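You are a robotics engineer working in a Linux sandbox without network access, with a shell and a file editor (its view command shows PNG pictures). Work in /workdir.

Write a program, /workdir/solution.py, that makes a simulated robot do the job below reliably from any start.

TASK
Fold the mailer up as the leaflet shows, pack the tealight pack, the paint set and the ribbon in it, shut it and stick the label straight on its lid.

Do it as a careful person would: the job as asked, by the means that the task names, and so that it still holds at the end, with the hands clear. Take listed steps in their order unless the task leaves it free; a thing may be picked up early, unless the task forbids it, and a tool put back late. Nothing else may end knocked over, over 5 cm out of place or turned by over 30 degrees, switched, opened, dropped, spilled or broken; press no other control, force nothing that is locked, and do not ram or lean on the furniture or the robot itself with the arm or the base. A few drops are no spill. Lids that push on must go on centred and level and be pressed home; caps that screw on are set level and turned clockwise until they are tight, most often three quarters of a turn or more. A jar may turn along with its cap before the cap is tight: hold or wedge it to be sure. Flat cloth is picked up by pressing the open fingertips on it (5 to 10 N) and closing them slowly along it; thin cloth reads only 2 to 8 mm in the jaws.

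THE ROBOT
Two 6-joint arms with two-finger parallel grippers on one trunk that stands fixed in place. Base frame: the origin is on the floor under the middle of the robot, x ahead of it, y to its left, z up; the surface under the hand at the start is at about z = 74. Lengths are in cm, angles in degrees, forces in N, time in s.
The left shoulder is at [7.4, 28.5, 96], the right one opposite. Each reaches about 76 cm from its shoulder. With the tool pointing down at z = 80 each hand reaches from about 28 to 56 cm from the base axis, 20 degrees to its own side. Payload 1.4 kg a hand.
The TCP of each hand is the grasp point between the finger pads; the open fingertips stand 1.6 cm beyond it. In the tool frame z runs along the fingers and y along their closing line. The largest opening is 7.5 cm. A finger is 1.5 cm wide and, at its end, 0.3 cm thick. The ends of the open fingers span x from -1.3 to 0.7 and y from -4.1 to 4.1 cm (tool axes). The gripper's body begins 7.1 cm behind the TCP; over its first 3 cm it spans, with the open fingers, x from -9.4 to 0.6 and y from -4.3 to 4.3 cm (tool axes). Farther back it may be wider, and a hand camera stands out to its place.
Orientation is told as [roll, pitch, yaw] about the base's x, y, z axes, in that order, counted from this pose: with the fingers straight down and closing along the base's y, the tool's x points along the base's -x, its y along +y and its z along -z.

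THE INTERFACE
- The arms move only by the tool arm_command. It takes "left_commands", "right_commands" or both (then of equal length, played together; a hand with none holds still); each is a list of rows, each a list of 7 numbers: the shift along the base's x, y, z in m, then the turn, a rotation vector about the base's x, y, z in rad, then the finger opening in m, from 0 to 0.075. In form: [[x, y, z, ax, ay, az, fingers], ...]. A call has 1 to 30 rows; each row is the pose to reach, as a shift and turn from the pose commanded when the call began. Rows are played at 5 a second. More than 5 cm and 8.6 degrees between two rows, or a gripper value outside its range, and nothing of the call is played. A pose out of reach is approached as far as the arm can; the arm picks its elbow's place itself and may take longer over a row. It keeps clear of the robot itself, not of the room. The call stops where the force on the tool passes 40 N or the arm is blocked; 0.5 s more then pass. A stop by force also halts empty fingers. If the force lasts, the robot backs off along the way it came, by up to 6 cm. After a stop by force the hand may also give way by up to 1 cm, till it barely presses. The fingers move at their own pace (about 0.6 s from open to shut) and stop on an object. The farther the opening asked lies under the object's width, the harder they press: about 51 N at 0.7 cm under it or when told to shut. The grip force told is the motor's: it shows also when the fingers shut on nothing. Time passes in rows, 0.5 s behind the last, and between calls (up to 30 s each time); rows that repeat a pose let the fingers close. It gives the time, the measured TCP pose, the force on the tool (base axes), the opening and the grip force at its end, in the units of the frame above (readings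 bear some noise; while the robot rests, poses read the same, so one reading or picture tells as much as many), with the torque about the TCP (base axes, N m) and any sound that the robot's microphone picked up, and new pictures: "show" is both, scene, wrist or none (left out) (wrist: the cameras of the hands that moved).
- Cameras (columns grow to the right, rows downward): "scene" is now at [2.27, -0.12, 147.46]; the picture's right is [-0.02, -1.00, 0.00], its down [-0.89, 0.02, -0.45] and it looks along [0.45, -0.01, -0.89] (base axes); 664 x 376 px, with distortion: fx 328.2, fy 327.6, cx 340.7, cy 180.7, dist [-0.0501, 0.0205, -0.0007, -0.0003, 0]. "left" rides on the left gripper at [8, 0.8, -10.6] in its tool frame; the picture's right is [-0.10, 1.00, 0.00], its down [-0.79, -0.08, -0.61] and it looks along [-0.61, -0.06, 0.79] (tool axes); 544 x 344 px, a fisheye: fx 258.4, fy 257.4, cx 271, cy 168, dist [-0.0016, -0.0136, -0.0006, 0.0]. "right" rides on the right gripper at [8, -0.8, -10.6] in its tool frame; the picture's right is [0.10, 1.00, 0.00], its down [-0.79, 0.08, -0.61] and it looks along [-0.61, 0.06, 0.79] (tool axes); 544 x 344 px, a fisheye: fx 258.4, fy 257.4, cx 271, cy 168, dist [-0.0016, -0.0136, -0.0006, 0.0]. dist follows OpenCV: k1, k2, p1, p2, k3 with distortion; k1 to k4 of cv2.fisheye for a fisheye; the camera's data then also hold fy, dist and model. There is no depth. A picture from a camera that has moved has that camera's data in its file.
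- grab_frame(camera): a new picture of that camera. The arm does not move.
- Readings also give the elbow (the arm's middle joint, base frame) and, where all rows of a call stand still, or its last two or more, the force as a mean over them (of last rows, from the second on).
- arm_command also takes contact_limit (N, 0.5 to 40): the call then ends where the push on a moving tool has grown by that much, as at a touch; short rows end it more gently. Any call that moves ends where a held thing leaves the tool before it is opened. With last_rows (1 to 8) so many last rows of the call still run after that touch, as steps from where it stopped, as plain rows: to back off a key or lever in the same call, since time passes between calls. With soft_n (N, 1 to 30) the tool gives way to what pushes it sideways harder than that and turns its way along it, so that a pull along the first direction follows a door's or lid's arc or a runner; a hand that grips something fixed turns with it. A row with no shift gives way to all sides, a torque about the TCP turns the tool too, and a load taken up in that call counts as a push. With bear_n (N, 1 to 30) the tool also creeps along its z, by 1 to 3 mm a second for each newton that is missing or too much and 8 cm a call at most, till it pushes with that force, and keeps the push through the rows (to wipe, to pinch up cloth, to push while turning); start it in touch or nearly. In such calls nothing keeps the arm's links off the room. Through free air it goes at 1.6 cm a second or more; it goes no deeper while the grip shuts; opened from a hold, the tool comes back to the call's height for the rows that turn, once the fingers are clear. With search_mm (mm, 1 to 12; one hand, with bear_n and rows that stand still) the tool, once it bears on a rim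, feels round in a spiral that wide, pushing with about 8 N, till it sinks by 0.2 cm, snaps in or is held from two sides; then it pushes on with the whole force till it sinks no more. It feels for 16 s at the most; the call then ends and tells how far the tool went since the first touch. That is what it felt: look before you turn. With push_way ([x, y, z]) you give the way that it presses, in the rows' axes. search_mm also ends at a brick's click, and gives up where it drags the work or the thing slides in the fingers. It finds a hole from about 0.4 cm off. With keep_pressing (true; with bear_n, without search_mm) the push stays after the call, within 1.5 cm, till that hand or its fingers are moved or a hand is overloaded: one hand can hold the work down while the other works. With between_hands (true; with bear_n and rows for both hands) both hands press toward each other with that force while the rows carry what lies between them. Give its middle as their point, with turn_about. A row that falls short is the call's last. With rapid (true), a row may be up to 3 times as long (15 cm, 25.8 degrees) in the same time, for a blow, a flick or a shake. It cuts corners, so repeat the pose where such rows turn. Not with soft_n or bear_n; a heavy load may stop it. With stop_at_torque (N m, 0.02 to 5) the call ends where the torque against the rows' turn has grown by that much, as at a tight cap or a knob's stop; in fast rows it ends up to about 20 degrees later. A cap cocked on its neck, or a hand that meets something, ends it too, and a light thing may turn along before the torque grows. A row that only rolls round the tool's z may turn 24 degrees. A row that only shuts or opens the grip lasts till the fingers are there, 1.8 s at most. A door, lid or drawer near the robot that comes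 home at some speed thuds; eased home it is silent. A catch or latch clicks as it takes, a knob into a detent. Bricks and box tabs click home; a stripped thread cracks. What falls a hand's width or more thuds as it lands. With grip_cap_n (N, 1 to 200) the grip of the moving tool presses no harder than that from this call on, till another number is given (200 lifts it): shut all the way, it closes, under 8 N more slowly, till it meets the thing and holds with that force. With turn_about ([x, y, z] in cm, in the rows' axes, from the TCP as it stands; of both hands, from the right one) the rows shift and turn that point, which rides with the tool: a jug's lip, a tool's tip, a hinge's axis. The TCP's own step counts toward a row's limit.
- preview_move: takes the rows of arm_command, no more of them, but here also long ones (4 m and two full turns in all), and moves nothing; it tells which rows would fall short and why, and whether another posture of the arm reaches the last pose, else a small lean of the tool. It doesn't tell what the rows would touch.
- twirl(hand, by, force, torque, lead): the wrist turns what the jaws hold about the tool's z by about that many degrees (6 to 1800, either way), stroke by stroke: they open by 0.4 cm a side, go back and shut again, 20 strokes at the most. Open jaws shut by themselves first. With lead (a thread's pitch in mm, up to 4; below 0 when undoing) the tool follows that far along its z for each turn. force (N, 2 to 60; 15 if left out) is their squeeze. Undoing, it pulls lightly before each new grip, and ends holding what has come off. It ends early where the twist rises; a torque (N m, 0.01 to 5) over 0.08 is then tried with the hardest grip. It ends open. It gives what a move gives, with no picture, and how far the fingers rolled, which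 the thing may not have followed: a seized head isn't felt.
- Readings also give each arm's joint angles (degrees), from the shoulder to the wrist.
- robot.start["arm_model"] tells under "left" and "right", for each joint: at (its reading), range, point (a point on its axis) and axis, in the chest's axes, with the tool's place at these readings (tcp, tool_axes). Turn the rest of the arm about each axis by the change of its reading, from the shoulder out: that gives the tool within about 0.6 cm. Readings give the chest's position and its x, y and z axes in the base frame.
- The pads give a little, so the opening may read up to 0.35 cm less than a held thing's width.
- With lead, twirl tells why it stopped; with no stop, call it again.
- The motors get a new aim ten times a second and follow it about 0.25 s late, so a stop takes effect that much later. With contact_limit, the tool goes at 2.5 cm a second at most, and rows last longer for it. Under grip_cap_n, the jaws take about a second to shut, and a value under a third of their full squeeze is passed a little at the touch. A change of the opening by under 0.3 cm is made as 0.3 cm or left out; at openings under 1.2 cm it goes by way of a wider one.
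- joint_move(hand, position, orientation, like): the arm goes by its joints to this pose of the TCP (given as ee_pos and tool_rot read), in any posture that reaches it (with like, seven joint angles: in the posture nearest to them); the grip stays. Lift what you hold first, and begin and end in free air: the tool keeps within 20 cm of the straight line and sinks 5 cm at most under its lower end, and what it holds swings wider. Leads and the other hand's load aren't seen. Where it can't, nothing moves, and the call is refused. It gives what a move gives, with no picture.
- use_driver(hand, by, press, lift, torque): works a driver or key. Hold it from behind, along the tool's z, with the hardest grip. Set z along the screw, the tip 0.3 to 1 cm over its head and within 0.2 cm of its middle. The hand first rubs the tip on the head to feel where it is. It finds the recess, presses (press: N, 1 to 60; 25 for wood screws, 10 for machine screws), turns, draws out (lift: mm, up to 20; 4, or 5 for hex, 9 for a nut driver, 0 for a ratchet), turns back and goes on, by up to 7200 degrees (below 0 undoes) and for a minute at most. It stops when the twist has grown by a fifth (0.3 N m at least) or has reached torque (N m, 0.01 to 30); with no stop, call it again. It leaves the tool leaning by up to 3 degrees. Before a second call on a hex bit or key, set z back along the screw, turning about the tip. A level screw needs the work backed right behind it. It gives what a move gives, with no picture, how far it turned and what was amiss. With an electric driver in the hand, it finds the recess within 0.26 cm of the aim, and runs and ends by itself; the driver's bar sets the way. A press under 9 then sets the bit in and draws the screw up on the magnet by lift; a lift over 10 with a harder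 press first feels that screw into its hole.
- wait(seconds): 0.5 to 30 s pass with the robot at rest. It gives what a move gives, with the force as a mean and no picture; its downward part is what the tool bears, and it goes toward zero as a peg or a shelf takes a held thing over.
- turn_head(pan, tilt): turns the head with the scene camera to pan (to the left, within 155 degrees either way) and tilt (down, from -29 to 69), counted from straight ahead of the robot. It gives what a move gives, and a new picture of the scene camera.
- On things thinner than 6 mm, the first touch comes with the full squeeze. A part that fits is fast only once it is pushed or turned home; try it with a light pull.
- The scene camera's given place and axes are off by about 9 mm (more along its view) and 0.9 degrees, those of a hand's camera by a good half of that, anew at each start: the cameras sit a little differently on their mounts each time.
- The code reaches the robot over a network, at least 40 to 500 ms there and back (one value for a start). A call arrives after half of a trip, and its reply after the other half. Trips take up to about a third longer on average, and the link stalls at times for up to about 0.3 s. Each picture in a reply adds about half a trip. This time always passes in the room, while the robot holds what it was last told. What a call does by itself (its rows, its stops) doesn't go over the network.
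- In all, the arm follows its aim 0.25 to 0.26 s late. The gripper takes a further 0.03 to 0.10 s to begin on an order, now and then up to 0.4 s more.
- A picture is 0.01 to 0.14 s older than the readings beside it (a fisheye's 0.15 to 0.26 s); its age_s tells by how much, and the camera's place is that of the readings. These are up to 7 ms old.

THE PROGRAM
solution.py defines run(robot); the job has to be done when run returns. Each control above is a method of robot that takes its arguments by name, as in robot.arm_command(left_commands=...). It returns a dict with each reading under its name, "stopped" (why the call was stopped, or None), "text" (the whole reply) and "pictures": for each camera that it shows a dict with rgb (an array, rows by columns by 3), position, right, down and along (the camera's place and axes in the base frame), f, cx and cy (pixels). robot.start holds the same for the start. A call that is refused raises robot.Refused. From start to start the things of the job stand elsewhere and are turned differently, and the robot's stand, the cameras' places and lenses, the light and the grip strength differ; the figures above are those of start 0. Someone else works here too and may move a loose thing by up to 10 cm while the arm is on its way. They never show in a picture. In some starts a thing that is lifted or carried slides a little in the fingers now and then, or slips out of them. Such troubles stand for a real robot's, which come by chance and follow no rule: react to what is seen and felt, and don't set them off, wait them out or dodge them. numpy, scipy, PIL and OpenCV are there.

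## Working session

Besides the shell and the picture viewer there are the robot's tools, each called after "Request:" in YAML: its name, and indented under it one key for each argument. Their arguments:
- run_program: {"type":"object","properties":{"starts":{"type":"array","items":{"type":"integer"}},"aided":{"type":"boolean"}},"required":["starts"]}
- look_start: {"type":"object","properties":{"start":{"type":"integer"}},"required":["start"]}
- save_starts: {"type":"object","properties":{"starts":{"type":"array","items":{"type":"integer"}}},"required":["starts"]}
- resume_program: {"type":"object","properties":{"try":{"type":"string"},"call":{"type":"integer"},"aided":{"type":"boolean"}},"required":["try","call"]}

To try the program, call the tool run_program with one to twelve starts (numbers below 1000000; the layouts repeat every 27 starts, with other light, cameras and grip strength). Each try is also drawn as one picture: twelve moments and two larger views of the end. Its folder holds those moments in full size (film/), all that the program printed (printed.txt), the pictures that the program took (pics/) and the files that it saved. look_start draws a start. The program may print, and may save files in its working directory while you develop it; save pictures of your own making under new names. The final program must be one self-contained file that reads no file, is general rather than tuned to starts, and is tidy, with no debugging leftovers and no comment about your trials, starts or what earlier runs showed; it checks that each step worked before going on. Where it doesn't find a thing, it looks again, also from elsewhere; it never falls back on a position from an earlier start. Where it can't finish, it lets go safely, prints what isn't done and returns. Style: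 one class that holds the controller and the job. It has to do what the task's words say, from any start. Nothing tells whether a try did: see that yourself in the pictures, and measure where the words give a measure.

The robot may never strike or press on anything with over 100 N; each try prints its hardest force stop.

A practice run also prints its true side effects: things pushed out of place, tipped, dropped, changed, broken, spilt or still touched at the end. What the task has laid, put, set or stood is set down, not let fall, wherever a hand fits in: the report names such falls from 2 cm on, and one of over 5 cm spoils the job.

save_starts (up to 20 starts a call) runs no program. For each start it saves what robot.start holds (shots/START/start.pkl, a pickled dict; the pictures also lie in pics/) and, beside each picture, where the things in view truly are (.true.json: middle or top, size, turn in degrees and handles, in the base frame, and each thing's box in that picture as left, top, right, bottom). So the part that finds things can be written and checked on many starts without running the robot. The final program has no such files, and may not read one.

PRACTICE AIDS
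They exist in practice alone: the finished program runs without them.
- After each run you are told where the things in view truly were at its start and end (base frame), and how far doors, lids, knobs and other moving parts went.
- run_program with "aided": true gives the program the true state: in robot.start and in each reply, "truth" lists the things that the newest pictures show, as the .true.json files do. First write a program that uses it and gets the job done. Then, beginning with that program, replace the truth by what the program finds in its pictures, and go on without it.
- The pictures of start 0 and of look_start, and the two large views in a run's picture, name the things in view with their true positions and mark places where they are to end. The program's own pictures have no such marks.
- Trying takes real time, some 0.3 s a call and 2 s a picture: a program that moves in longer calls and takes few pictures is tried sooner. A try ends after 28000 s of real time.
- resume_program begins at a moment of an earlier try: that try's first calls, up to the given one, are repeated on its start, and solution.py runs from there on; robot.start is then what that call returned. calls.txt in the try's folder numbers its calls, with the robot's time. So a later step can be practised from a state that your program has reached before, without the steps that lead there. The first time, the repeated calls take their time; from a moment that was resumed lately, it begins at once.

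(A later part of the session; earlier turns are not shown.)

Request:
run_program:
  starts: [195,196,197,198,199,200,201,202,203,213,218,220]

```text
start 195: the program ran to its end; ended at 814 s after 837 calls; force stops 0; side effects: none; picture: runs/139_start195/film.png
truly, at the start (base frame, cm): mailer middle [35.7, 2.1, 74.1], turned -117.0 degrees; tealight pack middle [39.4, -42.3, 75.9], turned -12.0 degrees; mailer inside top [36.0, 2.0, 74.3], turned -117.0 degrees; paint set middle [41.8, -33.6, 75.9], turned -19.0 degrees; ribbon middle [44.2, -24.9, 75.8], turned -15.0 degrees; label middle [44.5, 41.0, 81.5], turned -90.0 degrees; mailer front wall middle [27.9, 6.2, 74.1], turned to 0.0 degrees (shut 90.0, open 0.0); mailer left front ear middle [33.4, 16.8, 74.1], turned to -0.0 degrees (shut 90.0, open 0.0); project board middle [41.8, -33.6, 74.4], turned -15.0 degrees; mailer left outer wall middle [41.6, 13.7, 74.1], turned to -0.0 degrees (shut 90.0, open 0.0); mailer right back ear middle [37.9, -12.5, 74.1], turned to 0.0 degrees (shut 90.0, open 0.0); mailer right lid wing middle [46.2, -15.7, 74.1], turned to 0.0 degrees (shut 90.0, open 0.0); mailer right inner wall middle [26.6, -15.6, 74.1], turned to 0.0 degrees (shut 90.0, open 0.0); mailer left wall top middle [43.2, 16.8, 74.1], turned to 0.0 degrees (shut 90.0, open 0.0); mailer right wall top middle [28.1, -12.5, 74.1], turned to 0.0 degrees (shut 90.0, open 0.0); mailer back wall middle [43.5, -1.9, 74.1], turned to -0.0 degrees (shut 90.0, open 0.0)
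truly, at the end (base frame, cm): mailer middle [40.1, -1.9, 74.1], turned -90.0 degrees; mailer inside top [40.5, -1.9, 74.3], turned -90.0 degrees; label middle [40.3, -2.0, 80.4], turned -89.0 degrees; project board middle [44.0, -33.5, 74.4], turned -24.0 degrees; label feeder middle [49.6, 41.0, 77.7], turned -90.0 degrees; mailer right wall top middle [40.1, -11.4, 80.5], turned to 90.1 degrees (shut 90.0, open 0.0); mailer right outer wall middle [40.2, -11.8, 77.3], turned to 89.6 degrees (shut 90.0, open 0.0); mailer right inner wall middle [40.1, -11.0, 77.4], turned to 89.3 degrees (shut 90.0, open 0.0); mailer right lid wing middle [40.2, -10.5, 77.9], turned to 91.6 degrees (shut 90.0, open 0.0); yellow t-shirt middle [61.7, -52.9, 77.4], its own corners (two of the hem, then the upper outer ends) [[71.4, -49.7, 74.3], [62.1, -49.4, 74.1], [54.8, -45.7, 74.4], [65.1, -62.5, 74.1]], the middle of its top edge [52.2, -57.0, 75.1], 23% lying open; mailer left wall top middle [40.1, 7.6, 80.5], turned to 90.3 degrees (shut 90.0, open 0.0); mailer left outer wall middle [40.1, 8.0, 77.3], turned to 89.6 degrees (shut 90.0, open 0.0); mailer left inner wall middle [40.1, 7.2, 77.3], turned to 89.0 degrees (shut 90.0, open 0.0); mailer lid middle [40.2, -1.9, 80.2], turned to 91.2 degrees (shut 90.0, open 0.0); mailer front wall middle [34.4, -1.9, 77.3], turned to 89.2 degrees (shut 90.0, open 0.0)
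truly, parts that move: mailer front wall turns from 90 (shut) to 0 (open) degrees: 0 at the start, 0 to 117.2 on the way, 89.2 at the end; mailer left front ear turns from 90 (shut) to 0 (open) degrees: -0 at the start, -0.5 to 169.2 on the way, 89.5 at the end; mailer left outer wall turns from 90 (shut) to 0 (open) degrees: -0 at the start, -0 to 90.4 on the way, 89.6 at the end; mailer right back ear turns from 90 (shut) to 0 (open) degrees: 0 at the start, -72 to 155.7 on the way, 89.5 at the end; mailer right lid wing turns from 90 (shut) to 0 (open) degrees: 0 at the start, -16.4 to 172 on the way, 91.6 at the end; mailer right inner wall turns from 90 (shut) to 0 (open) degrees: 0 at the start, 0 to 110 on the way, 89.3 at the end; mailer left wall top turns from 90 (shut) to 0 (open) degrees: 0 at the start, 0 to 98.1 on the way, 90.3 at the end; mailer right wall top turns from 90 (shut) to 0 (open) degrees: 0 at the start, 0 to 98.2 on the way, 90.1 at the end
The mailer is folded, packed, shut and labelled.

start 196: the program ran to its end; ended at 1072 s after 1196 calls; force stops 0; side effects: none; picture: runs/139_start196/film.png
truly, at the start (base frame, cm): mailer middle [33.3, -5.3, 74.1], turned -104.0 degrees; tealight pack middle [56.0, -35.9, 75.9], turned 107.0 degrees; mailer inside top [33.7, -5.4, 74.3], turned -104.0 degrees; paint set middle [47.3, -38.0, 75.9], turned 100.0 degrees; ribbon middle [38.6, -40.1, 75.8], turned 104.0 degrees; label middle [39.5, 31.0, 81.5], turned -90.0 degrees; mailer front wall middle [24.8, -3.3, 74.1], turned to 0.0 degrees (shut 90.0, open 0.0); mailer right inner wall middle [28.6, -24.7, 74.1], turned to 0.0 degrees (shut 90.0, open 0.0); mailer left front ear middle [27.7, 8.4, 74.1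], turned to -0.0 degrees (shut 90.0, open 0.0); mailer right wall top middle [29.4, -21.4, 74.1], turned to 0.0 degrees (shut 90.0, open 0.0); mailer right back ear middle [38.9, -19.0, 74.1], turned to 0.0 degrees (shut 90.0, open 0.0); mailer right outer wall middle [30.3, -18.0, 74.1], turned to -0.0 degrees (shut 90.0, open 0.0); mailer left outer wall middle [36.4, 7.3, 74.1], turned to -0.0 degrees (shut 90.0, open 0.0); mailer right lid wing middle [47.7, -20.2, 74.1], turned to 0.0 degrees (shut 90.0, open 0.0); mailer left wall top middle [37.2, 10.7, 74.1], turned to 0.0 degrees (shut 90.0, open 0.0); mailer right front ear middle [22.1, -15.0, 74.1], turned to -0.0 degrees (shut 90.0, open 0.0)
truly, at the end (base frame, cm): mailer middle [38.0, -5.9, 74.1], turned -92.0 degrees; label middle [37.8, -5.9, 80.4], turned -94.0 degrees; label feeder middle [44.4, 31.1, 77.7], turned -91.0 degrees; project board middle [47.3, -38.0, 74.4], turned 104.0 degrees; mailer right wall top middle [37.7, -15.4, 80.5], turned to 88.9 degrees (shut 90.0, open 0.0); mailer right outer wall middle [37.7, -15.7, 77.3], turned to 89.6 degrees (shut 90.0, open 0.0); mailer right inner wall middle [37.7, -15.0, 77.4], turned to 90.5 degrees (shut 90.0, open 0.0); yellow t-shirt middle [56.7, -62.9, 77.4], its own corners (two of the hem, then the upper outer ends) [[66.4, -59.7, 74.3], [57.1, -59.4, 74.1], [49.8, -55.7, 74.4], [60.1, -72.5, 74.1]], the middle of its top edge [47.2, -67.0, 75.1], 23% lying open; mailer lid middle [38.0, -5.9, 80.2], turned to 91.2 degrees (shut 90.0, open 0.0); mailer front wall middle [32.3, -5.7, 77.3], turned to 89.2 degrees (shut 90.0, open 0.0); mailer left wall top middle [38.3, 3.6, 80.4], turned to 90.5 degrees (shut 90.0, open 0.0);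 mailer left outer wall middle [38.3, 4.0, 77.3], turned to 89.6 degrees (shut 90.0, open 0.0); mailer back wall middle [43.6, -6.0, 77.3], turned to 91.2 degrees (shut 90.0, open 0.0); mailer left inner wall middle [38.3, 3.3, 77.3], turned to 88.8 degrees (shut 90.0, open 0.0)
truly, parts that move: mailer front wall turns from 90 (shut) to 0 (open) degrees: 0 at the start, 0 to 118.7 on the way, 89.2 at the end; mailer right inner wall turns from 90 (shut) to 0 (open) degrees: 0 at the start, 0 to 110.9 on the way, 90.5 at the end; mailer left front ear turns from 90 (shut) to 0 (open) degrees: -0 at the start, -0.5 to 170.5 on the way, 89.5 at the end; mailer right wall top turns from 90 (shut) to 0 (open) degrees: 0 at the start, -0.1 to 97.8 on the way, 88.9 at the end; mailer right back ear turns from 90 (shut) to 0 (open) degrees: 0 at the start, -77.1 to 160.2 on the way, 89.5 at the end; mailer right outer wall turns from 90 (shut) to 0 (open) degrees: -0 at the start, -0 to 90.4 on the way, 89.6 at the end; mailer left outer wall turns from 90 (shut) to 0 (open) degrees: -0 at the start, -0 to 90.4 on the way, 89.6 at the end; mailer right lid wing turns from 90 (shut) to 0 (open) degrees: 0 at the start, -13.2 to 172 on the way, 91.8 at the end
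Trying to raise the front wall: the front wall's edge can't be lifted.
Trying to raise the front wall: the front wall's edge can't be lifted.
The mailer is folded, packed, shut and labelled.

start 197: the program ran to its end; ended at 1010 s after 833 calls; force stops 0; side effects: none; picture: runs/139_start197/film.png
truly, at the start (base frame, cm): mailer middle [32.1, -5.1, 74.1], turned -88.0 degrees; tealight pack middle [39.2, -41.3, 75.9], turned -61.0 degrees; mailer inside top [32.5, -5.1, 74.3], turned -88.0 degrees; paint set middle [47.3, -37.4, 75.9], turned -68.0 degrees; ribbon middle [55.4, -33.5, 75.8], turned -64.0 degrees; label middle [39.5, 36.0, 81.5], turned -90.0 degrees; mailer left front ear middle [23.0, 6.6, 74.1], turned to -0.0 degrees (shut 90.0, open 0.0); mailer left outer wall middle [31.7, 7.9, 74.1], turned to -0.0 degrees (shut 90.0, open 0.0); mailer right inner wall middle [32.9, -25.0, 74.1], turned to 0.0 degrees (shut 90.0, open 0.0); mailer front wall middle [23.4, -5.4, 74.1], turned to 0.0 degrees (shut 90.0, open 0.0); mailer right wall top middle [32.7, -21.5, 74.1], turned to 0.0 degrees (shut 90.0, open 0.0); mailer left wall top middle [31.5, 11.4, 74.1], turned to 0.0 degrees (shut 90.0, open 0.0); mailer right outer wall middle [32.6, -18.1, 74.1], turned to -0.0 degrees (shut 90.0, open 0.0); mailer right front ear middle [23.9, -17.4, 74.1], turned to -0.0 degrees (shut 90.0, open 0.0); mailer left inner wall middle [31.4, 14.8, 74.1], turned to 0.0 degrees (shut 90.0, open 0.0); mailer left back ear middle [40.4, 7.2, 74.1], turned to 0.0 degrees (shut 90.0, open 0.0)
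truly, at the end (base frame, cm): mailer middle [38.5, -4.9, 74.1], turned -92.0 degrees; label middle [38.9, -5.0, 80.4], turned -93.0 degrees; label feeder middle [44.5, 36.0, 77.7], turned -90.0 degrees; project board middle [47.3, -37.4, 74.4], turned -64.0 degrees; mailer right wall top middle [38.1, -14.4, 80.5], turned to 88.9 degrees (shut 90.0, open 0.0); mailer right outer wall middle [38.1, -14.8, 77.3], turned to 89.6 degrees (shut 90.0, open 0.0); mailer right inner wall middle [38.2, -14.0, 77.4], turned to 90.5 degrees (shut 90.0, open 0.0); mailer right lid wing middle [38.3, -13.5, 77.9], turned to 93.1 degrees (shut 90.0, open 0.0); yellow t-shirt middle [56.7, -57.9, 77.4], its own corners (two of the hem, then the upper outer ends) [[66.4, -54.7, 74.3], [57.1, -54.4, 74.1], [49.8, -50.7, 74.4], [60.1, -67.5, 74.1]], the middle of its top edge [47.2, -62.0, 75.1], 23% lying open; mailer left wall top middle [38.9, 4.6, 80.4], turned to 90.5 degrees (shut 90.0, open 0.0); mailer lid middle [38.6, -4.9, 80.2], turned to 91.2 degrees (shut 90.0, open 0.0); mailer front wall middle [32.8, -4.7, 77.3], turned to 89.2 degrees (shut 90.0, open 0.0); mailer left outer wall middle [38.9, 4.9, 77.3], turned to 89.6 degrees (shut 90.0, open 0.0); mailer left inner wall middle [38.9, 4.2, 77.3], turned to 88.8 degrees (shut 90.0, open 0.0); mailer back wall middle [44.1, -5.1, 77.3], turned to 91.2 degrees (shut 90.0, open 0.0)
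truly, parts that move: mailer left front ear turns from 90 (shut) to 0 (open) degrees: -0 at the start, -0.8 to 170.8 on the way, 89.5 at the end; mailer left outer wall turns from 90 (shut) to 0 (open) degrees: -0 at the start, -0 to 90.3 on the way, 89.6 at the end; mailer right inner wall turns from 90 (shut) to 0 (open) degrees: 0 at the start, 0 to 110.9 on the way, 90.5 at the end; mailer front wall turns from 90 (shut) to 0 (open) degrees: 0 at the start, 0 to 118.4 on the way, 89.2 at the end; mailer right wall top turns from 90 (shut) to 0 (open) degrees: 0 at the start, 0 to 97.7 on the way, 88.9 at the end; mailer left wall top turns from 90 (shut) to 0 (open) degrees: 0 at the start, 0 to 98.2 on the way, 90.5 at the end; mailer right outer wall turns from 90 (shut) to 0 (open) degrees: -0 at the start, -0 to 90.4 on the way, 89.6 at the end; mailer right front ear turns from 90 (shut) to 0 (open) degrees: -0 at the start, -0 to 170.2 on the way, 89.5 at the end
The mailer is folded, packed, shut and labelled.

start 198: the program ran to its end; ended at 859 s after 790 calls; force stops 0; side effects: none; picture: runs/139_start198/film.png
truly, at the start (base frame, cm): mailer middle [40.0, 1.7, 74.1], turned -66.0 degrees; tealight pack middle [63.8, -29.8, 75.9], turned 107.0 degrees; mailer inside top [40.3, 1.8, 74.3], turned -66.0 degrees; paint set middle [55.1, -32.1, 75.9], turned 100.0 degrees; ribbon middle [46.4, -34.3, 75.8], turned 104.0 degrees; label middle [49.5, 41.0, 81.5], turned -90.0 degrees; mailer left front ear middle [27.2, 9.2, 74.1], turned to -0.0 degrees (shut 90.0, open 0.0); mailer left outer wall middle [34.7, 13.6, 74.1], turned to -0.0 degrees (shut 90.0, open 0.0); mailer left wall top middle [33.3, 16.8,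 74.1], turned to 0.0 degrees (shut 90.0, open 0.0); mailer left inner wall middle [31.9, 19.9, 74.1], turned to 0.0 degrees (shut 90.0, open 0.0); mailer front wall middle [31.9, -1.9, 74.1], turned to 0.0 degrees (shut 90.0, open 0.0); mailer left back ear middle [43.1, 16.1, 74.1], turned to 0.0 degrees (shut 90.0, open 0.0); mailer back wall middle [48.0, 5.2, 74.1], turned to -0.0 degrees (shut 90.0, open 0.0); mailer right front ear middle [36.8, -12.8, 74.1], turned to -0.0 degrees (shut 90.0, open 0.0); mailer right outer wall middle [45.2, -10.2, 74.1], turned to -0.0 degrees (shut 90.0, open 0.0); mailer left lid wing middle [51.5, 18.8, 74.1], turned to 0.0 degrees (shut 90.0, open 0.0)
truly, at the end (base frame, cm): label middle [38.3, -0.5, 80.4], turned -90.0 degrees; label feeder middle [54.5, 41.0, 77.7], turned -90.0 degrees; project board middle [55.1, -32.1, 74.4], turned 104.0 degrees; mailer right wall top middle [38.0, -9.9, 80.5], turned to 89.5 degrees (shut 90.0, open 0.0); mailer left wall top middle [38.1, 9.1, 80.4], turned to 91.0 degrees (shut 90.0, open 0.0); mailer right outer wall middle [38.0, -10.3, 77.3], turned to 89.6 degrees (shut 90.0, open 0.0); mailer right inner wall middle [38.0, -9.5, 77.4], turned to 89.9 degrees (shut 90.0, open 0.0); mailer left outer wall middle [38.1, 9.4, 77.3], turned to 89.6 degrees (shut 90.0, open 0.0); mailer left inner wall middle [38.1, 8.7, 77.3], turned to 88.4 degrees (shut 90.0, open 0.0); yellow t-shirt middle [66.7, -52.9, 77.4], its own corners (two of the hem, then the upper outer ends) [[76.4, -49.7, 74.3], [67.1, -49.4, 74.1], [59.8, -45.7, 74.4], [70.1, -62.5, 74.1]], the middle of its top edge [57.2, -57.0, 75.1], 23% lying open
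truly, parts that move: mailer left front ear turns from 90 (shut) to 0 (open) degrees: -0 at the start, -1 to 170.7 on the way, 89.5 at the end; mailer left outer wall turns from 90 (shut) to 0 (open) degrees: -0 at the start, -0 to 90.4 on the way, 89.6 at the end; mailer left wall top turns from 90 (shut) to 0 (open) degrees: 0 at the start, 0 to 97.8 on the way, 91 at the end; mailer left inner wall turns from 90 (shut) to 0 (open) degrees: 0 at the start, 0 to 110.9 on the way, 88.4 at the end; mailer front wall turns from 90 (shut) to 0 (open) degrees: 0 at the start, 0 to 116.6 on the way, 89.2 at the end; mailer left back ear turns from 90 (shut) to 0 (open) degrees: 0 at the start, -37.6 to 169.6 on the way, 89.5 at the end; mailer back wall turns from 90 (shut) to 0 (open) degrees: -0 at the start, -0.3 to 161.4 on the way, 91.2 at the end; mailer right front ear turns from 90 (shut) to 0 (open) degrees: -0 at the start, -0 to 170.3 on the way, 89.5 at the end
The mailer is folded, packed, shut and labelled.

start 199: the program ran to its end; ended at 896 s after 893 calls; force stops 0; side effects: none; picture: runs/139_start199/film.png
truly, at the start (base frame, cm): mailer middle [34.2, -3.4, 74.1], turned -89.0 degrees; tealight pack middle [47.0, -41.6, 75.9], turned 89.0 degrees; mailer inside top [34.6, -3.4, 74.3], turned -89.0 degrees; paint set middle [38.0, -40.9, 75.9], turned 82.0 degrees; ribbon middle [29.0, -40.2, 75.8], turned 86.0 degrees; label middle [39.3, 32.1, 81.5], turned -88.0 degrees; project board middle [38.0, -40.9, 74.4], turned 86.0 degrees; mailer front wall middle [25.4, -3.6, 74.1], turned to 0.0 degrees (shut 90.0, open 0.0); mailer left front ear middle [25.2, 8.4, 74.1], turned to -0.0 degrees (shut 90.0, open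 0.0); mailer right inner wall middle [34.7, -23.3, 74.1], turned to 0.0 degrees (shut 90.0, open 0.0); mailer left outer wall middle [33.9, 9.6, 74.1], turned to -0.0 degrees (shut 90.0, open 0.0); mailer right wall top middle [34.6, -19.9, 74.1], turned to 0.0 degrees (shut 90.0, open 0.0); mailer left wall top middle [33.8, 13.1, 74.1], turned to 0.0 degrees (shut 90.0, open 0.0); mailer right front ear middle [25.8, -15.6, 74.1], turned to -0.0 degrees (shut 90.0, open 0.0); mailer back wall middle [43.0, -3.2, 74.1], turned to -0.0 degrees (shut 90.0, open 0.0); mailer right outer wall middle [34.5, -16.4, 74.1], turned to -0.0 degrees (shut 90.0, open 0.0)
truly, at the end (base frame, cm): mailer middle [38.4, -6.4, 74.1], turned -91.0 degrees; label middle [38.7, -6.3, 80.4], turned -90.0 degrees; project board middle [38.0, -40.9, 74.4], turned 86.0 degrees; label feeder middle [44.2, 32.2, 77.7], turned -88.0 degrees; mailer right wall top middle [38.2, -15.9, 80.5], turned to 89.7 degrees (shut 90.0, open 0.0); mailer right outer wall middle [38.2, -16.3, 77.3], turned to 89.6 degrees (shut 90.0, open 0.0); mailer right inner wall middle [38.2, -15.6, 77.4], turned to 89.6 degrees (shut 90.0, open 0.0); mailer right lid wing middle [38.3, -15.1, 77.9], turned to 91.6 degrees (shut 90.0, open 0.0); yellow t-shirt middle [56.7, -62.9, 77.4], its own corners (two of the hem, then the upper outer ends) [[66.4, -59.7, 74.3], [57.1, -59.4, 74.1], [49.8, -55.7, 74.4], [60.1, -72.5, 74.1]], the middle of its top edge [47.2, -67.0, 75.1], 23% lying open; mailer lid middle [38.4, -6.4, 80.2], turned to 91.3 degrees (shut 90.0, open 0.0); mailer front wall middle [32.7, -6.3, 77.3], turned to 89.3 degrees (shut 90.0, open 0.0); mailer left wall top middle [38.6, 3.1, 80.4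], turned to 91.0 degrees (shut 90.0, open 0.0); mailer left outer wall middle [38.6, 3.4, 77.3], turned to 89.6 degrees (shut 90.0, open 0.0); mailer left inner wall middle [38.6, 2.7, 77.3], turned to 88.3 degrees (shut 90.0, open 0.0)
truly, parts that move: mailer front wall turns from 90 (shut) to 0 (open) degrees: 0 at the start, 0 to 117.6 on the way, 89.3 at the end; mailer left front ear turns from 90 (shut) to 0 (open) degrees: -0 at the start, -0.8 to 170.4 on the way, 89.5 at the end; mailer right inner wall turns from 90 (shut) to 0 (open) degrees: 0 at the start, 0 to 110.7 on the way, 89.6 at the end; mailer left outer wall turns from 90 (shut) to 0 (open) degrees: -0 at the start, -0 to 90.4 on the way, 89.6 at the end; mailer right wall top turns from 90 (shut) to 0 (open) degrees: 0 at the start, 0 to 98.4 on the way, 89.7 at the end; mailer left wall top turns from 90 (shut) to 0 (open) degrees: 0 at the start, 0 to 98.1 on the way, 91 at the end; mailer right front ear turns from 90 (shut) to 0 (open) degrees: -0 at the start, -0 to 172 on the way, 89.5 at the end; mailer back wall turns from 90 (shut) to 0 (open) degrees: -0 at the start, -2.3 to 162.3 on the way, 91.1 at the end
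The mailer is folded, packed, shut and labelled.

start 200: the program ran to its end; ended at 1023 s after 970 calls; force stops 0; side effects: parcel label is still touched; picture: runs/139_start200/film.png
truly, at the start (base frame, cm): mailer middle [38.8, 7.5, 74.1], turned -89.0 degrees; tealight pack middle [36.1, -25.5, 75.9], turned -112.0 degrees; mailer inside top [39.2, 7.5, 74.3], turned -89.0 degrees; paint set middle [44.3, -29.3, 75.9], turned -119.0 degrees; ribbon middle [52.5, -33.1, 75.8], turned -115.0 degrees; label middle [44.5, 46.0, 81.5], turned -90.0 degrees; mailer front wall middle [30.0, 7.3, 74.1], turned to 0.0 degrees (shut 90.0, open 0.0); mailer left front ear middle [29.8, 19.3, 74.1], turned to -0.0 degrees (shut 90.0, open 0.0); mailer right front ear middle [30.4, -4.7, 74.1], turned to -0.0 degrees (shut 90.0, open 0.0); mailer left outer wall middle [38.5, 20.5, 74.1], turned to -0.0 degrees (shut 90.0, open 0.0); mailer right outer wall middle [39.1, -5.5, 74.1], turned to -0.0 degrees (shut 90.0, open 0.0); mailer left wall top middle [38.4, 24.0, 74.1], turned to 0.0 degrees (shut 90.0, open 0.0); mailer right wall top middle [39.2, -9.0, 74.1], turned to 0.0 degrees (shut 90.0, open 0.0); mailer back wall middle [47.6, 7.7, 74.1], turned to -0.0 degrees (shut 90.0, open 0.0); project board middle [44.3, -29.3, 74.4], turned -115.0 degrees; mailer left inner wall middle [38.3, 27.4, 74.1], turned to 0.0 degrees (shut 90.0, open 0.0)
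truly, at the end (base frame, cm): mailer inside top [39.7, -0.5, 74.3], turned -88.0 degrees; label middle [28.9, 45.9, 92.5], turned 180.0 degrees; label feeder middle [49.5, 46.0, 77.7], turned -90.0 degrees; project board middle [44.3, -29.3, 74.4], turned -115.0 degrees; mailer right wall top middle [39.6, -10.1, 80.5], turned to 89.7 degrees (shut 90.0, open 0.0); yellow t-shirt middle [61.7, -47.9, 77.4], its own corners (two of the hem, then the upper outer ends) [[71.4, -44.7, 74.3], [62.1, -44.4, 74.1], [54.8, -40.7, 74.4], [65.1, -57.5, 74.1]], the middle of its top edge [52.2, -52.0, 75.1], 23% lying open; mailer right outer wall middle [39.6, -10.4, 77.3], turned to 89.6 degrees (shut 90.0, open 0.0); mailer left wall top middle [39.0, 9.0, 80.4], turned to 90.5 degrees (shut 90.0, open 0.0); mailer right inner wall middle [39.6, -9.7, 77.4], turned to 89.7 degrees (shut 90.0, open 0.0); mailer left outer wall middle [39.0, 9.3, 77.3], turned to 89.6 degrees (shut 90.0, open 0.0); mailer left inner wall middle [39.0, 8.6, 77.3], turned to 88.9 degrees (shut 90.0, open 0.0); mailer left lid wing middle [39.2, 8.0, 77.9], turned to 92.7 degrees (shut 90.0, open 0.0)
truly, parts that move: mailer front wall turns from 90 (shut) to 0 (open) degrees: 0 at the start, 0 to 114.3 on the way, 89.2 at the end; mailer left front ear turns from 90 (shut) to 0 (open) degrees: -0 at the start, -0.6 to 169.5 on the way, 89.5 at the end; mailer right front ear turns from 90 (shut) to 0 (open) degrees: -0 at the start, -0 to 168.8 on the way, 89.5 at the end; mailer left outer wall turns from 90 (shut) to 0 (open) degrees: -0 at the start, -0 to 90.4 on the way, 89.6 at the end; mailer right outer wall turns from 90 (shut) to 0 (open) degrees: -0 at the start, -0 to 90.4 on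 the way, 89.6 at the end; mailer left wall top turns from 90 (shut) to 0 (open) degrees: 0 at the start, 0 to 98 on the way, 90.5 at the end; mailer right wall top turns from 90 (shut) to 0 (open) degrees: 0 at the start, 0 to 97.9 on the way, 89.7 at the end; mailer back wall turns from 90 (shut) to 0 (open) degrees: -0 at the start, -0.2 to 161.9 on the way, 91.2 at the end
Trying to stick the label on: the label isn't in the fingers.
Trying to stick the label on: the label was not found.
Trying to stick the label on: the label was not found.
Not done: stick the label on.

start 201: the program ran to its end; ended at 1015 s after 901 calls; force stops 0; side effects: none; picture: runs/139_start201/film.png
truly, at the start (base frame, cm): mailer middle [43.9, -8.3, 74.1], turned -98.0 degrees; tealight pack middle [45.6, -47.3, 75.9], turned -38.0 degrees; mailer inside top [44.3, -8.3, 74.3], turned -98.0 degrees; paint set middle [51.6, -40.5, 75.9], turned -45.0 degrees; ribbon middle [57.5, -33.7, 75.8], turned -41.0 degrees; label middle [49.5, 36.0, 81.5], turned -90.0 degrees; label feeder middle [54.5, 36.0, 77.7], turned -90.0 degrees; project board middle [51.6, -40.5, 74.4], turned -41.0 degrees; mailer left inner wall middle [46.7, 11.5, 74.1], turned to 0.0 degrees (shut 90.0, open 0.0); mailer right inner wall middle [41.2, -28.0, 74.1], turned to 0.0 degrees (shut 90.0, open 0.0); mailer left wall top middle [46.2, 8.1, 74.1], turned to 0.0 degrees (shut 90.0, open 0.0); mailer left front ear middle [37.0, 4.8, 74.1], turned to -0.0 degrees (shut 90.0, open 0.0); mailer right wall top middle [41.6, -24.6, 74.1], turned to 0.0 degrees (shut 90.0, open 0.0)
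truly, at the end (base frame, cm): label middle [39.6, -2.1, 80.4], turned -93.0 degrees; project board middle [51.6, -40.5, 74.4], turned -41.0 degrees; label feeder middle [54.5, 36.0, 77.7], turned -90.0 degrees; mailer right wall top middle [39.2, -11.8, 80.5], turned to 88.1 degrees (shut 90.0, open 0.0); mailer right outer wall middle [39.2, -12.2, 77.3], turned to 89.6 degrees (shut 90.0, open 0.0); mailer right inner wall middle [39.2, -11.4, 77.4], turned to 91.3 degrees (shut 90.0, open 0.0); mailer left wall top middle [40.0, 7.2, 80.5], turned to 90.3 degrees (shut 90.0, open 0.0); mailer left outer wall middle [40.0, 7.5, 77.3], turned to 89.6 degrees (shut 90.0, open 0.0); mailer left inner wall middle [40.0, 6.8, 77.3], turned to 89.1 degrees (shut 90.0, open 0.0); mailer lid middle [39.6, -2.3, 80.2], turned to 91.3 degrees (shut 90.0, open 0.0); mailer front wall middle [33.9, -2.1, 77.3], turned to 89.3 degrees (shut 90.0, open 0.0)
truly, parts that move: mailer left inner wall turns from 90 (shut) to 0 (open) degrees: 0 at the start, 0 to 107.8 on the way, 89.1 at the end; mailer right inner wall turns from 90 (shut) to 0 (open) degrees: 0 at the start, 0 to 111.2 on the way, 91.3 at the end; mailer left wall top turns from 90 (shut) to 0 (open) degrees: 0 at the start, 0 to 97.8 on the way, 90.3 at the end; mailer left front ear turns from 90 (shut) to 0 (open) degrees: -0 at the start, -0.9 to 170.8 on the way, 89.5 at the end; mailer right wall top turns from 90 (shut) to 0 (open) degrees: 0 at the start, 0 to 90.8 on the way, 88.1 at the end; mailer right front ear turns from 90 (shut) to 0 (open) degrees: -0 at the start, -0 to 171 on the way, 89.5 at the end; mailer right outer wall turns from 90 (shut) to 0 (open) degrees: -0 at the start, -0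 to 90.4 on the way, 89.6 at the end; mailer right back ear turns from 90 (shut) to 0 (open) degrees: 0 at the start, -77.6 to 162.3 on the way, 89.5 at the end
The mailer is folded, packed, shut and labelled.

start 202: the program ran to its end; ended at 195 s after 210 calls; force stops 0; side effects: parcel right inner is still touched; picture: runs/139_start202/film.png
truly, at the start (base frame, cm): mailer middle [46.1, -4.3, 74.1], turned -62.0 degrees; tealight pack middle [59.0, -33.1, 75.9], turned -121.0 degrees; mailer inside top [46.4, -4.1, 74.3], turned -62.0 degrees; paint set middle [66.4, -38.2, 75.9], turned -128.0 degrees; ribbon middle [73.8, -43.3, 75.8], turned -125.0 degrees; label middle [54.5, 36.0, 81.5], turned -90.0 degrees; label feeder middle [59.5, 36.0, 77.7], turned -90.0 degrees; mailer left inner wall middle [36.6, 13.3, 74.1], turned to 0.0 degrees (shut 90.0, open 0.0); mailer left wall top middle [38.3, 10.2, 74.1], turned to 0.0 degrees (shut 90.0, open 0.0); mailer left outer wall middle [39.9, 7.2, 74.1], turned to -0.0 degrees (shut 90.0, open 0.0); mailer left back ear middle [48.0, 10.4, 74.1], turned to 0.0 degrees (shut 90.0, open 0.0); mailer right front ear middle [44.1, -19.0, 74.1], turned to -0.0 degrees (shut 90.0, open 0.0)
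truly, at the end (base frame, cm): mailer middle [17.3, 1.1, 20.2], turned 144.0 degrees; tealight pack middle [59.5, -33.6, 75.9], turned -122.0 degrees; mailer inside top [17.2, 1.4, 20.0], turned 144.0 degrees; paint set middle [66.8, -38.7, 75.9], turned -129.0 degrees; ribbon middle [74.2, -43.9, 75.8], turned -125.0 degrees; label middle [54.5, 36.0, 81.5], turned -90.0 degrees; label feeder middle [59.5, 36.0, 77.7], turned -90.0 degrees; project board middle [66.9, -38.8, 74.4], turned -125.0 degrees
truly, parts that move: mailer left inner wall turns from 90 (shut) to 0 (open) degrees: 0 at the start, 0 to 0 on the way, -0 at the end; mailer left wall top turns from 90 (shut) to 0 (open) degrees: 0 at the start, 0 to 0 on the way, -0 at the end; mailer left outer wall turns from 90 (shut) to 0 (open) degrees: -0 at the start, -0 to -0 on the way, -0 at the end; mailer left back ear turns from 90 (shut) to 0 (open) degrees: 0 at the start, 0 to 0.2 on the way, 0.2 at the end; mailer right front ear turns from 90 (shut) to 0 (open) degrees: -0 at the start, -0 to -0 on the way, -0 at the end; mailer right inner wall turns from 90 (shut) to 0 (open) degrees: 0 at the start, -1.6 to 0.1 on the way, -1.6 at the end; mailer right wall top turns from 90 (shut) to 0 (open) degrees: 0 at the start, -1.6 to 0 on the way, -1.6 at the end; mailer right outer wall turns from 90 (shut) to 0 (open) degrees: -0 at the start, -1.9 to -0 on the way, -1.9 at the end
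Trying to raise the front wall: the left hand can't reach [ 46. -22.  75.].
Trying to raise the front wall: the mailer doesn't look as it should.
Trying to raise the front wall: the mailer doesn't look as it should.
Not done: raise the front wall; fold the right front ear in; raise the back wall; fold the right back ear in; set the back wall upright; roll the right side wall over; change hands; fold the left front ear in; fold the left back ear in; roll the left side wall over; pack the three things; fold the left wing in; bend the tuck flap; fold the right wing in; shut the lid; stick the label on.

start 203: the program ran to its end; ended at 975 s after 923 calls; force stops 0; side effects: none; picture: runs/139_start203/film.png
truly, at the start (base frame, cm): mailer middle [32.1, 11.3, 74.1], turned -100.0 degrees; tealight pack middle [30.1, -22.8, 75.9], turned -103.0 degrees; mailer inside top [32.5, 11.2, 74.3], turned -100.0 degrees; paint set middle [38.7, -25.3, 75.9], turned -110.0 degrees; ribbon middle [47.4, -27.7, 75.8], turned -106.0 degrees; label middle [39.5, 46.0, 81.5], turned -90.0 degrees; mailer left outer wall middle [34.3, 24.1, 74.1], turned to -0.0 degrees (shut 90.0, open 0.0); mailer left back ear middle [42.7, 21.7, 74.1], turned to 0.0 degrees (shut 90.0, open 0.0); mailer left wall top middle [34.9, 27.5, 74.1], turned to 0.0 degrees (shut 90.0, open 0.0); mailer left front ear middle [25.6, 24.6, 74.1], turned to -0.0 degrees (shut 90.0, open 0.0); mailer back wall middle [40.8, 9.8, 74.1], turned to -0.0 degrees (shut 90.0, open 0.0); mailer left inner wall middle [35.5, 30.9, 74.1], turned to 0.0 degrees (shut 90.0, open 0.0); mailer front wall middle [23.5, 12.7, 74.1], turned to 0.0 degrees (shut 90.0, open 0.0); mailer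 left lid wing middle [51.2, 19.2, 74.1], turned to 0.0 degrees (shut 90.0, open 0.0); mailer lid middle [49.3, 8.4, 74.1], turned to -0.0 degrees (shut 90.0, open 0.0); mailer right outer wall middle [30.0, -1.5, 74.1], turned to -0.0 degrees (shut 90.0, open 0.0)
truly, at the end (base frame, cm): mailer middle [36.9, -0.4, 74.1], turned -88.0 degrees; label middle [36.8, -0.5, 80.4], turned -88.0 degrees; label feeder middle [44.4, 46.1, 77.7], turned -91.0 degrees; project board middle [38.7, -25.3, 74.4], turned -106.0 degrees; yellow t-shirt middle [56.7, -47.9, 77.4], its own corners (two of the hem, then the upper outer ends) [[66.4, -44.7, 74.3], [57.1, -44.4, 74.1], [49.8, -40.7, 74.4], [60.1, -57.5, 74.1]], the middle of its top edge [47.2, -52.0, 75.1], 23% lying open; mailer right wall top middle [37.2, -9.9, 80.5], turned to 90.2 degrees (shut 90.0, open 0.0); mailer right outer wall middle [37.2, -10.2, 77.3], turned to 89.6 degrees (shut 90.0, open 0.0); mailer left wall top middle [36.6, 9.1, 80.5], turned to 90.2 degrees (shut 90.0, open 0.0); mailer right inner wall middle [37.2, -9.5, 77.4], turned to 89.2 degrees (shut 90.0, open 0.0); mailer right lid wing middle [37.3, -9.0, 77.9], turned to 92.5 degrees (shut 90.0, open 0.0); mailer left outer wall middle [36.6, 9.5, 77.3], turned to 89.6 degrees (shut 90.0, open 0.0); mailer left inner wall middle [36.6, 8.8, 77.4], turned to 89.2 degrees (shut 90.0, open 0.0); mailer left lid wing middle [36.7, 8.2, 77.9], turned to 93.1 degrees (shut 90.0, open 0.0)
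truly, parts that move: mailer left outer wall turns from 90 (shut) to 0 (open) degrees: -0 at the start, -0 to 90.4 on the way, 89.6 at the end; mailer left back ear turns from 90 (shut) to 0 (open) degrees: 0 at the start, -38 to 169.6 on the way, 89.5 at the end; mailer left wall top turns from 90 (shut) to 0 (open) degrees: 0 at the start, 0 to 97.8 on the way, 90.2 at the end; mailer left front ear turns from 90 (shut) to 0 (open) degrees: -0 at the start, -0.7 to 168.7 on the way, 89.5 at the end; mailer back wall turns from 90 (shut) to 0 (open) degrees: -0 at the start, -0.4 to 161.6 on the way, 91.2 at the end; mailer left inner wall turns from 90 (shut) to 0 (open) degrees: 0 at the start, 0 to 110.9 on the way, 89.2 at the end; mailer front wall turns from 90 (shut) to 0 (open) degrees: 0 at the start, 0 to 116.6 on the way, 89.2 at the end; mailer left lid wing turns from 90 (shut) to 0 (open) degrees: 0 at the start, 0 to 172 on the way, 93.1 at the end
The mailer is folded, packed, shut and labelled.

start 213: the program ran to its end; ended at 945 s after 889 calls; force stops 0; side effects: none; picture: runs/139_start213/film.png
truly, at the start (base frame, cm): mailer middle [36.1, 16.5, 74.1], turned -82.0 degrees; tealight pack middle [39.1, -14.9, 75.9], turned -171.0 degrees; mailer inside top [36.5, 16.6, 74.3], turned -82.0 degrees; paint set middle [40.1, -23.8, 75.9], turned -178.0 degrees; ribbon middle [41.1, -32.8, 75.8], turned -174.0 degrees; label middle [44.5, 46.0, 81.5], turned -90.0 degrees; mailer right inner wall middle [38.9, -3.2, 74.1], turned to 0.0 degrees (shut 90.0, open 0.0); mailer right wall top middle [38.5, 0.2, 74.1], turned to 0.0 degrees (shut 90.0, open 0.0); mailer right front ear middle [29.2, 3.4, 74.1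], turned to -0.0 degrees (shut 90.0, open 0.0); project board middle [40.1, -23.8, 74.4], turned -174.0 degrees; mailer right outer wall middle [38.0, 3.6, 74.1], turned to -0.0 degrees (shut 90.0, open 0.0); mailer front wall middle [27.4, 15.3, 74.1], turned to 0.0 degrees (shut 90.0, open 0.0); mailer left front ear middle [25.9, 27.1, 74.1], turned to -0.0 degrees (shut 90.0, open 0.0); mailer right back ear middle [46.4, 5.9, 74.1], turned to 0.0 degrees (shut 90.0, open 0.0); mailer left outer wall middle [34.3, 29.4, 74.1], turned to -0.0 degrees (shut 90.0, open 0.0); mailer back wall middle [44.9, 17.7, 74.1], turned to -0.0 degrees (shut 90.0, open 0.0)
truly, at the end (base frame, cm): mailer middle [40.1, 1.5, 74.1], turned -90.0 degrees; label middle [39.9, 1.3, 80.4], turned -88.0 degrees; label feeder middle [49.5, 46.0, 77.7], turned -90.0 degrees; project board middle [40.1, -23.8, 74.4], turned -174.0 degrees; yellow t-shirt middle [61.7, -47.9, 77.4], its own corners (two of the hem, then the upper outer ends) [[71.4, -44.7, 74.3], [62.1, -44.4, 74.1], [54.8, -40.7, 74.4], [65.1, -57.5, 74.1]], the middle of its top edge [52.2, -52.0, 75.1], 23% lying open; mailer left wall top middle [40.1, 11.0, 80.4], turned to 90.6 degrees (shut 90.0, open 0.0); mailer left outer wall middle [40.1, 11.3, 77.3], turned to 89.6 degrees (shut 90.0, open 0.0); mailer left inner wall middle [40.1, 10.6, 77.3], turned to 88.7 degrees (shut 90.0, open 0.0); mailer right wall top middle [40.0, -8.1, 80.5], turned to 89.4 degrees (shut 90.0, open 0.0); mailer right outer wall middle [40.0, -8.4, 77.3], turned to 89.6 degrees (shut 90.0, open 0.0); mailer right inner wall middle [40.0, -7.7, 77.4], turned to 90.0 degrees (shut 90.0, open 0.0)
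truly, parts that move: mailer right inner wall turns from 90 (shut) to 0 (open) degrees: 0 at the start, 0 to 111.2 on the way, 90 at the end; mailer right wall top turns from 90 (shut) to 0 (open) degrees: 0 at the start, 0 to 95.3 on the way, 89.4 at the end; mailer right front ear turns from 90 (shut) to 0 (open) degrees: -0 at the start, -0 to 170.7 on the way, 89.5 at the end; mailer right outer wall turns from 90 (shut) to 0 (open) degrees: -0 at the start, -0 to 90.4 on the way, 89.6 at the end; mailer front wall turns from 90 (shut) to 0 (open) degrees: 0 at the start, 0 to 114.9 on the way, 89.2 at the end; mailer left front ear turns from 90 (shut) to 0 (open) degrees: -0 at the start, -0.9 to 170.7 on the way, 89.5 at the end; mailer right back ear turns from 90 (shut) to 0 (open) degrees: 0 at the start, -32.2 to 154.4 on the way, 89.5 at the end; mailer left outer wall turns from 90 (shut) to 0 (open) degrees: -0 at the start, -0 to 90.4 on the way, 89.6 at the end
The mailer is folded, packed, shut and labelled.

start 218: the program ran to its end; ended at 1188 s after 855 calls; force stops 0; side effects: none; picture: runs/139_start218/film.png
truly, at the start (base frame, cm): mailer middle [42.1, -15.1, 74.1], turned -64.0 degrees; tealight pack middle [37.3, -41.8, 75.9], turned -108.0 degrees; mailer inside top [42.4, -14.9, 74.3], turned -64.0 degrees; paint set middle [45.7, -44.9, 75.9], turned -115.0 degrees; ribbon middle [54.1, -48.1, 75.8], turned -111.0 degrees; label middle [49.5, 26.0, 81.5], turned -90.0 degrees; mailer left inner wall middle [33.3, 2.8, 74.1], turned to 0.0 degrees (shut 90.0, open 0.0); mailer left wall top middle [34.8, -0.3, 74.1], turned to 0.0 degrees (shut 90.0, open 0.0); mailer left front ear middle [29.0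, -8.1, 74.1], turned to -0.0 degrees (shut 90.0, open 0.0); mailer left outer wall middle [36.4, -3.4, 74.1], turned to -0.0 degrees (shut 90.0, open 0.0); mailer left back ear middle [44.6, -0.5, 74.1], turned to 0.0 degrees (shut 90.0, open 0.0); mailer right front ear middle [39.6, -29.7, 74.1], turned to -0.0 degrees (shut 90.0, open 0.0); mailer front wall middle [34.2, -19.0, 74.1], turned to 0.0 degrees (shut 90.0, open 0.0); mailer back wall middle [50.0, -11.2, 74.1], turned to -0.0 degrees (shut 90.0, open 0.0); mailer right outer wall middle [47.8, -26.8, 74.1], turned to -0.0 degrees (shut 90.0, open 0.0); mailer left lid wing middle [52.9, 2.5, 74.1], turned to 0.0 degrees (shut 90.0, open 0.0)
truly, at the end (base frame, cm): mailer middle [39.8, -6.0, 74.1], turned -92.0 degrees; label middle [39.9, -5.6, 80.4], turned -93.0 degrees; project board middle [45.7, -44.9, 74.4], turned -111.0 degrees; mailer right wall top middle [39.5, -15.5, 80.5], turned to 89.3 degrees (shut 90.0, open 0.0); mailer right outer wall middle [39.5, -15.9, 77.3], turned to 89.6 degrees (shut 90.0, open 0.0); label feeder middle [54.5, 26.0, 77.7], turned -90.0 degrees; mailer right inner wall middle [39.5, -15.1, 77.4], turned to 90.1 degrees (shut 90.0, open 0.0); mailer right lid wing middle [39.6, -14.5, 77.9], turned to 94.4 degrees (shut 90.0, open 0.0); mailer lid middle [39.9, -6.0, 80.2], turned to 91.3 degrees (shut 90.0, open 0.0); mailer front wall middle [34.1, -5.8, 77.3], turned to 89.3 degrees (shut 90.0, open 0.0); mailer left wall top middle [40.1, 3.5, 80.4], turned to 91.6 degrees (shut 90.0, open 0.0); mailer left outer wall middle [40.2, 3.8, 77.3], turned to 89.6 degrees (shut 90.0, open 0.0); mailer back wall middle [45.4, -6.2, 77.3], turned to 91.1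 degrees (shut 90.0, open 0.0); mailer left inner wall middle [40.1, 3.1, 77.3], turned to 87.8 degrees (shut 90.0, open 0.0); mailer left lid wing middle [40.2, 2.5, 77.9], turned to 94.2 degrees (shut 90.0, open 0.0)
truly, parts that move: mailer left inner wall turns from 90 (shut) to 0 (open) degrees: 0 at the start, 0 to 106.9 on the way, 87.8 at the end; mailer left wall top turns from 90 (shut) to 0 (open) degrees: 0 at the start, 0 to 98.1 on the way, 91.6 at the end; mailer left front ear turns from 90 (shut) to 0 (open) degrees: -0 at the start, -0.5 to 170.8 on the way, 89.5 at the end; mailer left outer wall turns from 90 (shut) to 0 (open) degrees: -0 at the start, -0 to 90.2 on the way, 89.6 at the end; mailer left back ear turns from 90 (shut) to 0 (open) degrees: 0 at the start, -40.6 to 171.2 on the way, 89.5 at the end; mailer right front ear turns from 90 (shut) to 0 (open) degrees: -0 at the start, -0 to 170 on the way, 89.5 at the end; mailer front wall turns from 90 (shut) to 0 (open) degrees: 0 at the start, 0 to 117.9 on the way, 89.3 at the end; mailer back wall turns from 90 (shut) to 0 (open) degrees: -0 at the start, -0.2 to 161.8 on the way, 91.1 at the end
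The mailer is folded, packed, shut and labelled.

start 220: the program ran to its end; ended at 1111 s after 803 calls; force stops 0; side effects: none; picture: runs/139_start220/film.png
truly, at the start (base frame, cm): mailer middle [34.2, 2.3, 74.1], turned -89.0 degrees; tealight pack middle [30.3, -36.1, 75.9], turned -77.0 degrees; mailer inside top [34.6, 2.3, 74.3], turned -89.0 degrees; paint set middle [39.2, -34.6, 75.9], turned -84.0 degrees; ribbon middle [48.1, -33.1, 75.8], turned -80.0 degrees; label middle [39.5, 36.0, 81.5], turned -90.0 degrees; mailer front wall middle [25.5, 2.2, 74.1], turned to 0.0 degrees (shut 90.0, open 0.0); mailer right inner wall middle [34.4, -17.6, 74.1], turned to 0.0 degrees (shut 90.0, open 0.0); mailer left front ear middle [25.5, 14.2, 74.1], turned to -0.0 degrees (shut 90.0, open 0.0); mailer right wall top middle [34.4, -14.2, 74.1], turned to 0.0 degrees (shut 90.0, open 0.0); mailer left outer wall middle [34.1, 15.3, 74.1], turned to -0.0 degrees (shut 90.0, open 0.0); mailer right outer wall middle [34.4, -10.7, 74.1], turned to -0.0 degrees (shut 90.0, open 0.0); mailer left wall top middle [34.1, 18.8, 74.1], turned to 0.0 degrees (shut 90.0, open 0.0); mailer right front ear middle [25.7, -9.8, 74.1], turned to -0.0 degrees (shut 90.0, open 0.0); project board middle [39.2, -34.6, 74.4], turned -80.0 degrees; mailer back wall middle [43.1, 2.4, 74.1], turned to -0.0 degrees (shut 90.0, open 0.0)
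truly, at the end (base frame, cm): label middle [37.9, -2.7, 80.4], turned -91.0 degrees; label feeder middle [44.5, 36.0, 77.7], turned -90.0 degrees; project board middle [39.2, -34.6, 74.4], turned -80.0 degrees; mailer right wall top middle [37.9, -12.1, 80.5], turned to 89.9 degrees (shut 90.0, open 0.0); yellow t-shirt middle [56.7, -57.9, 77.4], its own corners (two of the hem, then the upper outer ends) [[66.4, -54.7, 74.3], [57.1, -54.4, 74.1], [49.8, -50.7, 74.4], [60.1, -67.5, 74.1]], the middle of its top edge [47.2, -62.0, 75.1], 23% lying open; mailer right outer wall middle [37.8, -12.5, 77.3], turned to 89.6 degrees (shut 90.0, open 0.0); mailer right inner wall middle [37.9, -11.8, 77.4], turned to 89.4 degrees (shut 90.0, open 0.0); mailer right lid wing middle [38.0, -11.2, 77.9], turned to 94.4 degrees (shut 90.0, open 0.0); mailer left wall top middle [38.4, 6.9, 80.4], turned to 91.1 degrees (shut 90.0, open 0.0); mailer left outer wall middle [38.4, 7.2, 77.3], turned to 89.6 degrees (shut 90.0, open 0.0); mailer left inner wall middle [38.4, 6.5, 77.3], turned to 88.2 degrees (shut 90.0, open 0.0); mailer lid middle [38.2, -2.6, 80.2], turned to 91.2 degrees (shut 90.0, open 0.0); mailer front wall middle [32.4, -2.5, 77.3], turned to 89.2 degrees (shut 90.0, open 0.0)
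truly, parts that move: mailer front wall turns from 90 (shut) to 0 (open) degrees: 0 at the start, 0 to 115.3 on the way, 89.2 at the end; mailer right inner wall turns from 90 (shut) to 0 (open) degrees: 0 at the start, 0 to 111.3 on the way, 89.4 at the end; mailer left front ear turns from 90 (shut) to 0 (open) degrees: -0 at the start, -0.7 to 170.9 on the way, 89.5 at the end; mailer right wall top turns from 90 (shut) to 0 (open) degrees: 0 at the start, 0 to 97.7 on the way, 89.9 at the end; mailer left outer wall turns from 90 (shut) to 0 (open) degrees: -0 at the start, -0 to 90.3 on the way, 89.6 at the end; mailer right outer wall turns from 90 (shut) to 0 (open) degrees: -0 at the start, -0.9 to 90.4 on the way, 89.6 at the end; mailer left wall top turns from 90 (shut) to 0 (open) degrees: 0 at the start, 0 to 97.9 on the way, 91.1 at the end; mailer right front ear turns from 90 (shut) to 0 (open) degrees: -0 at the start, -0 to 168.8 on the way, 89.5 at the end
The mailer is folded, packed, shut and labelled.
```

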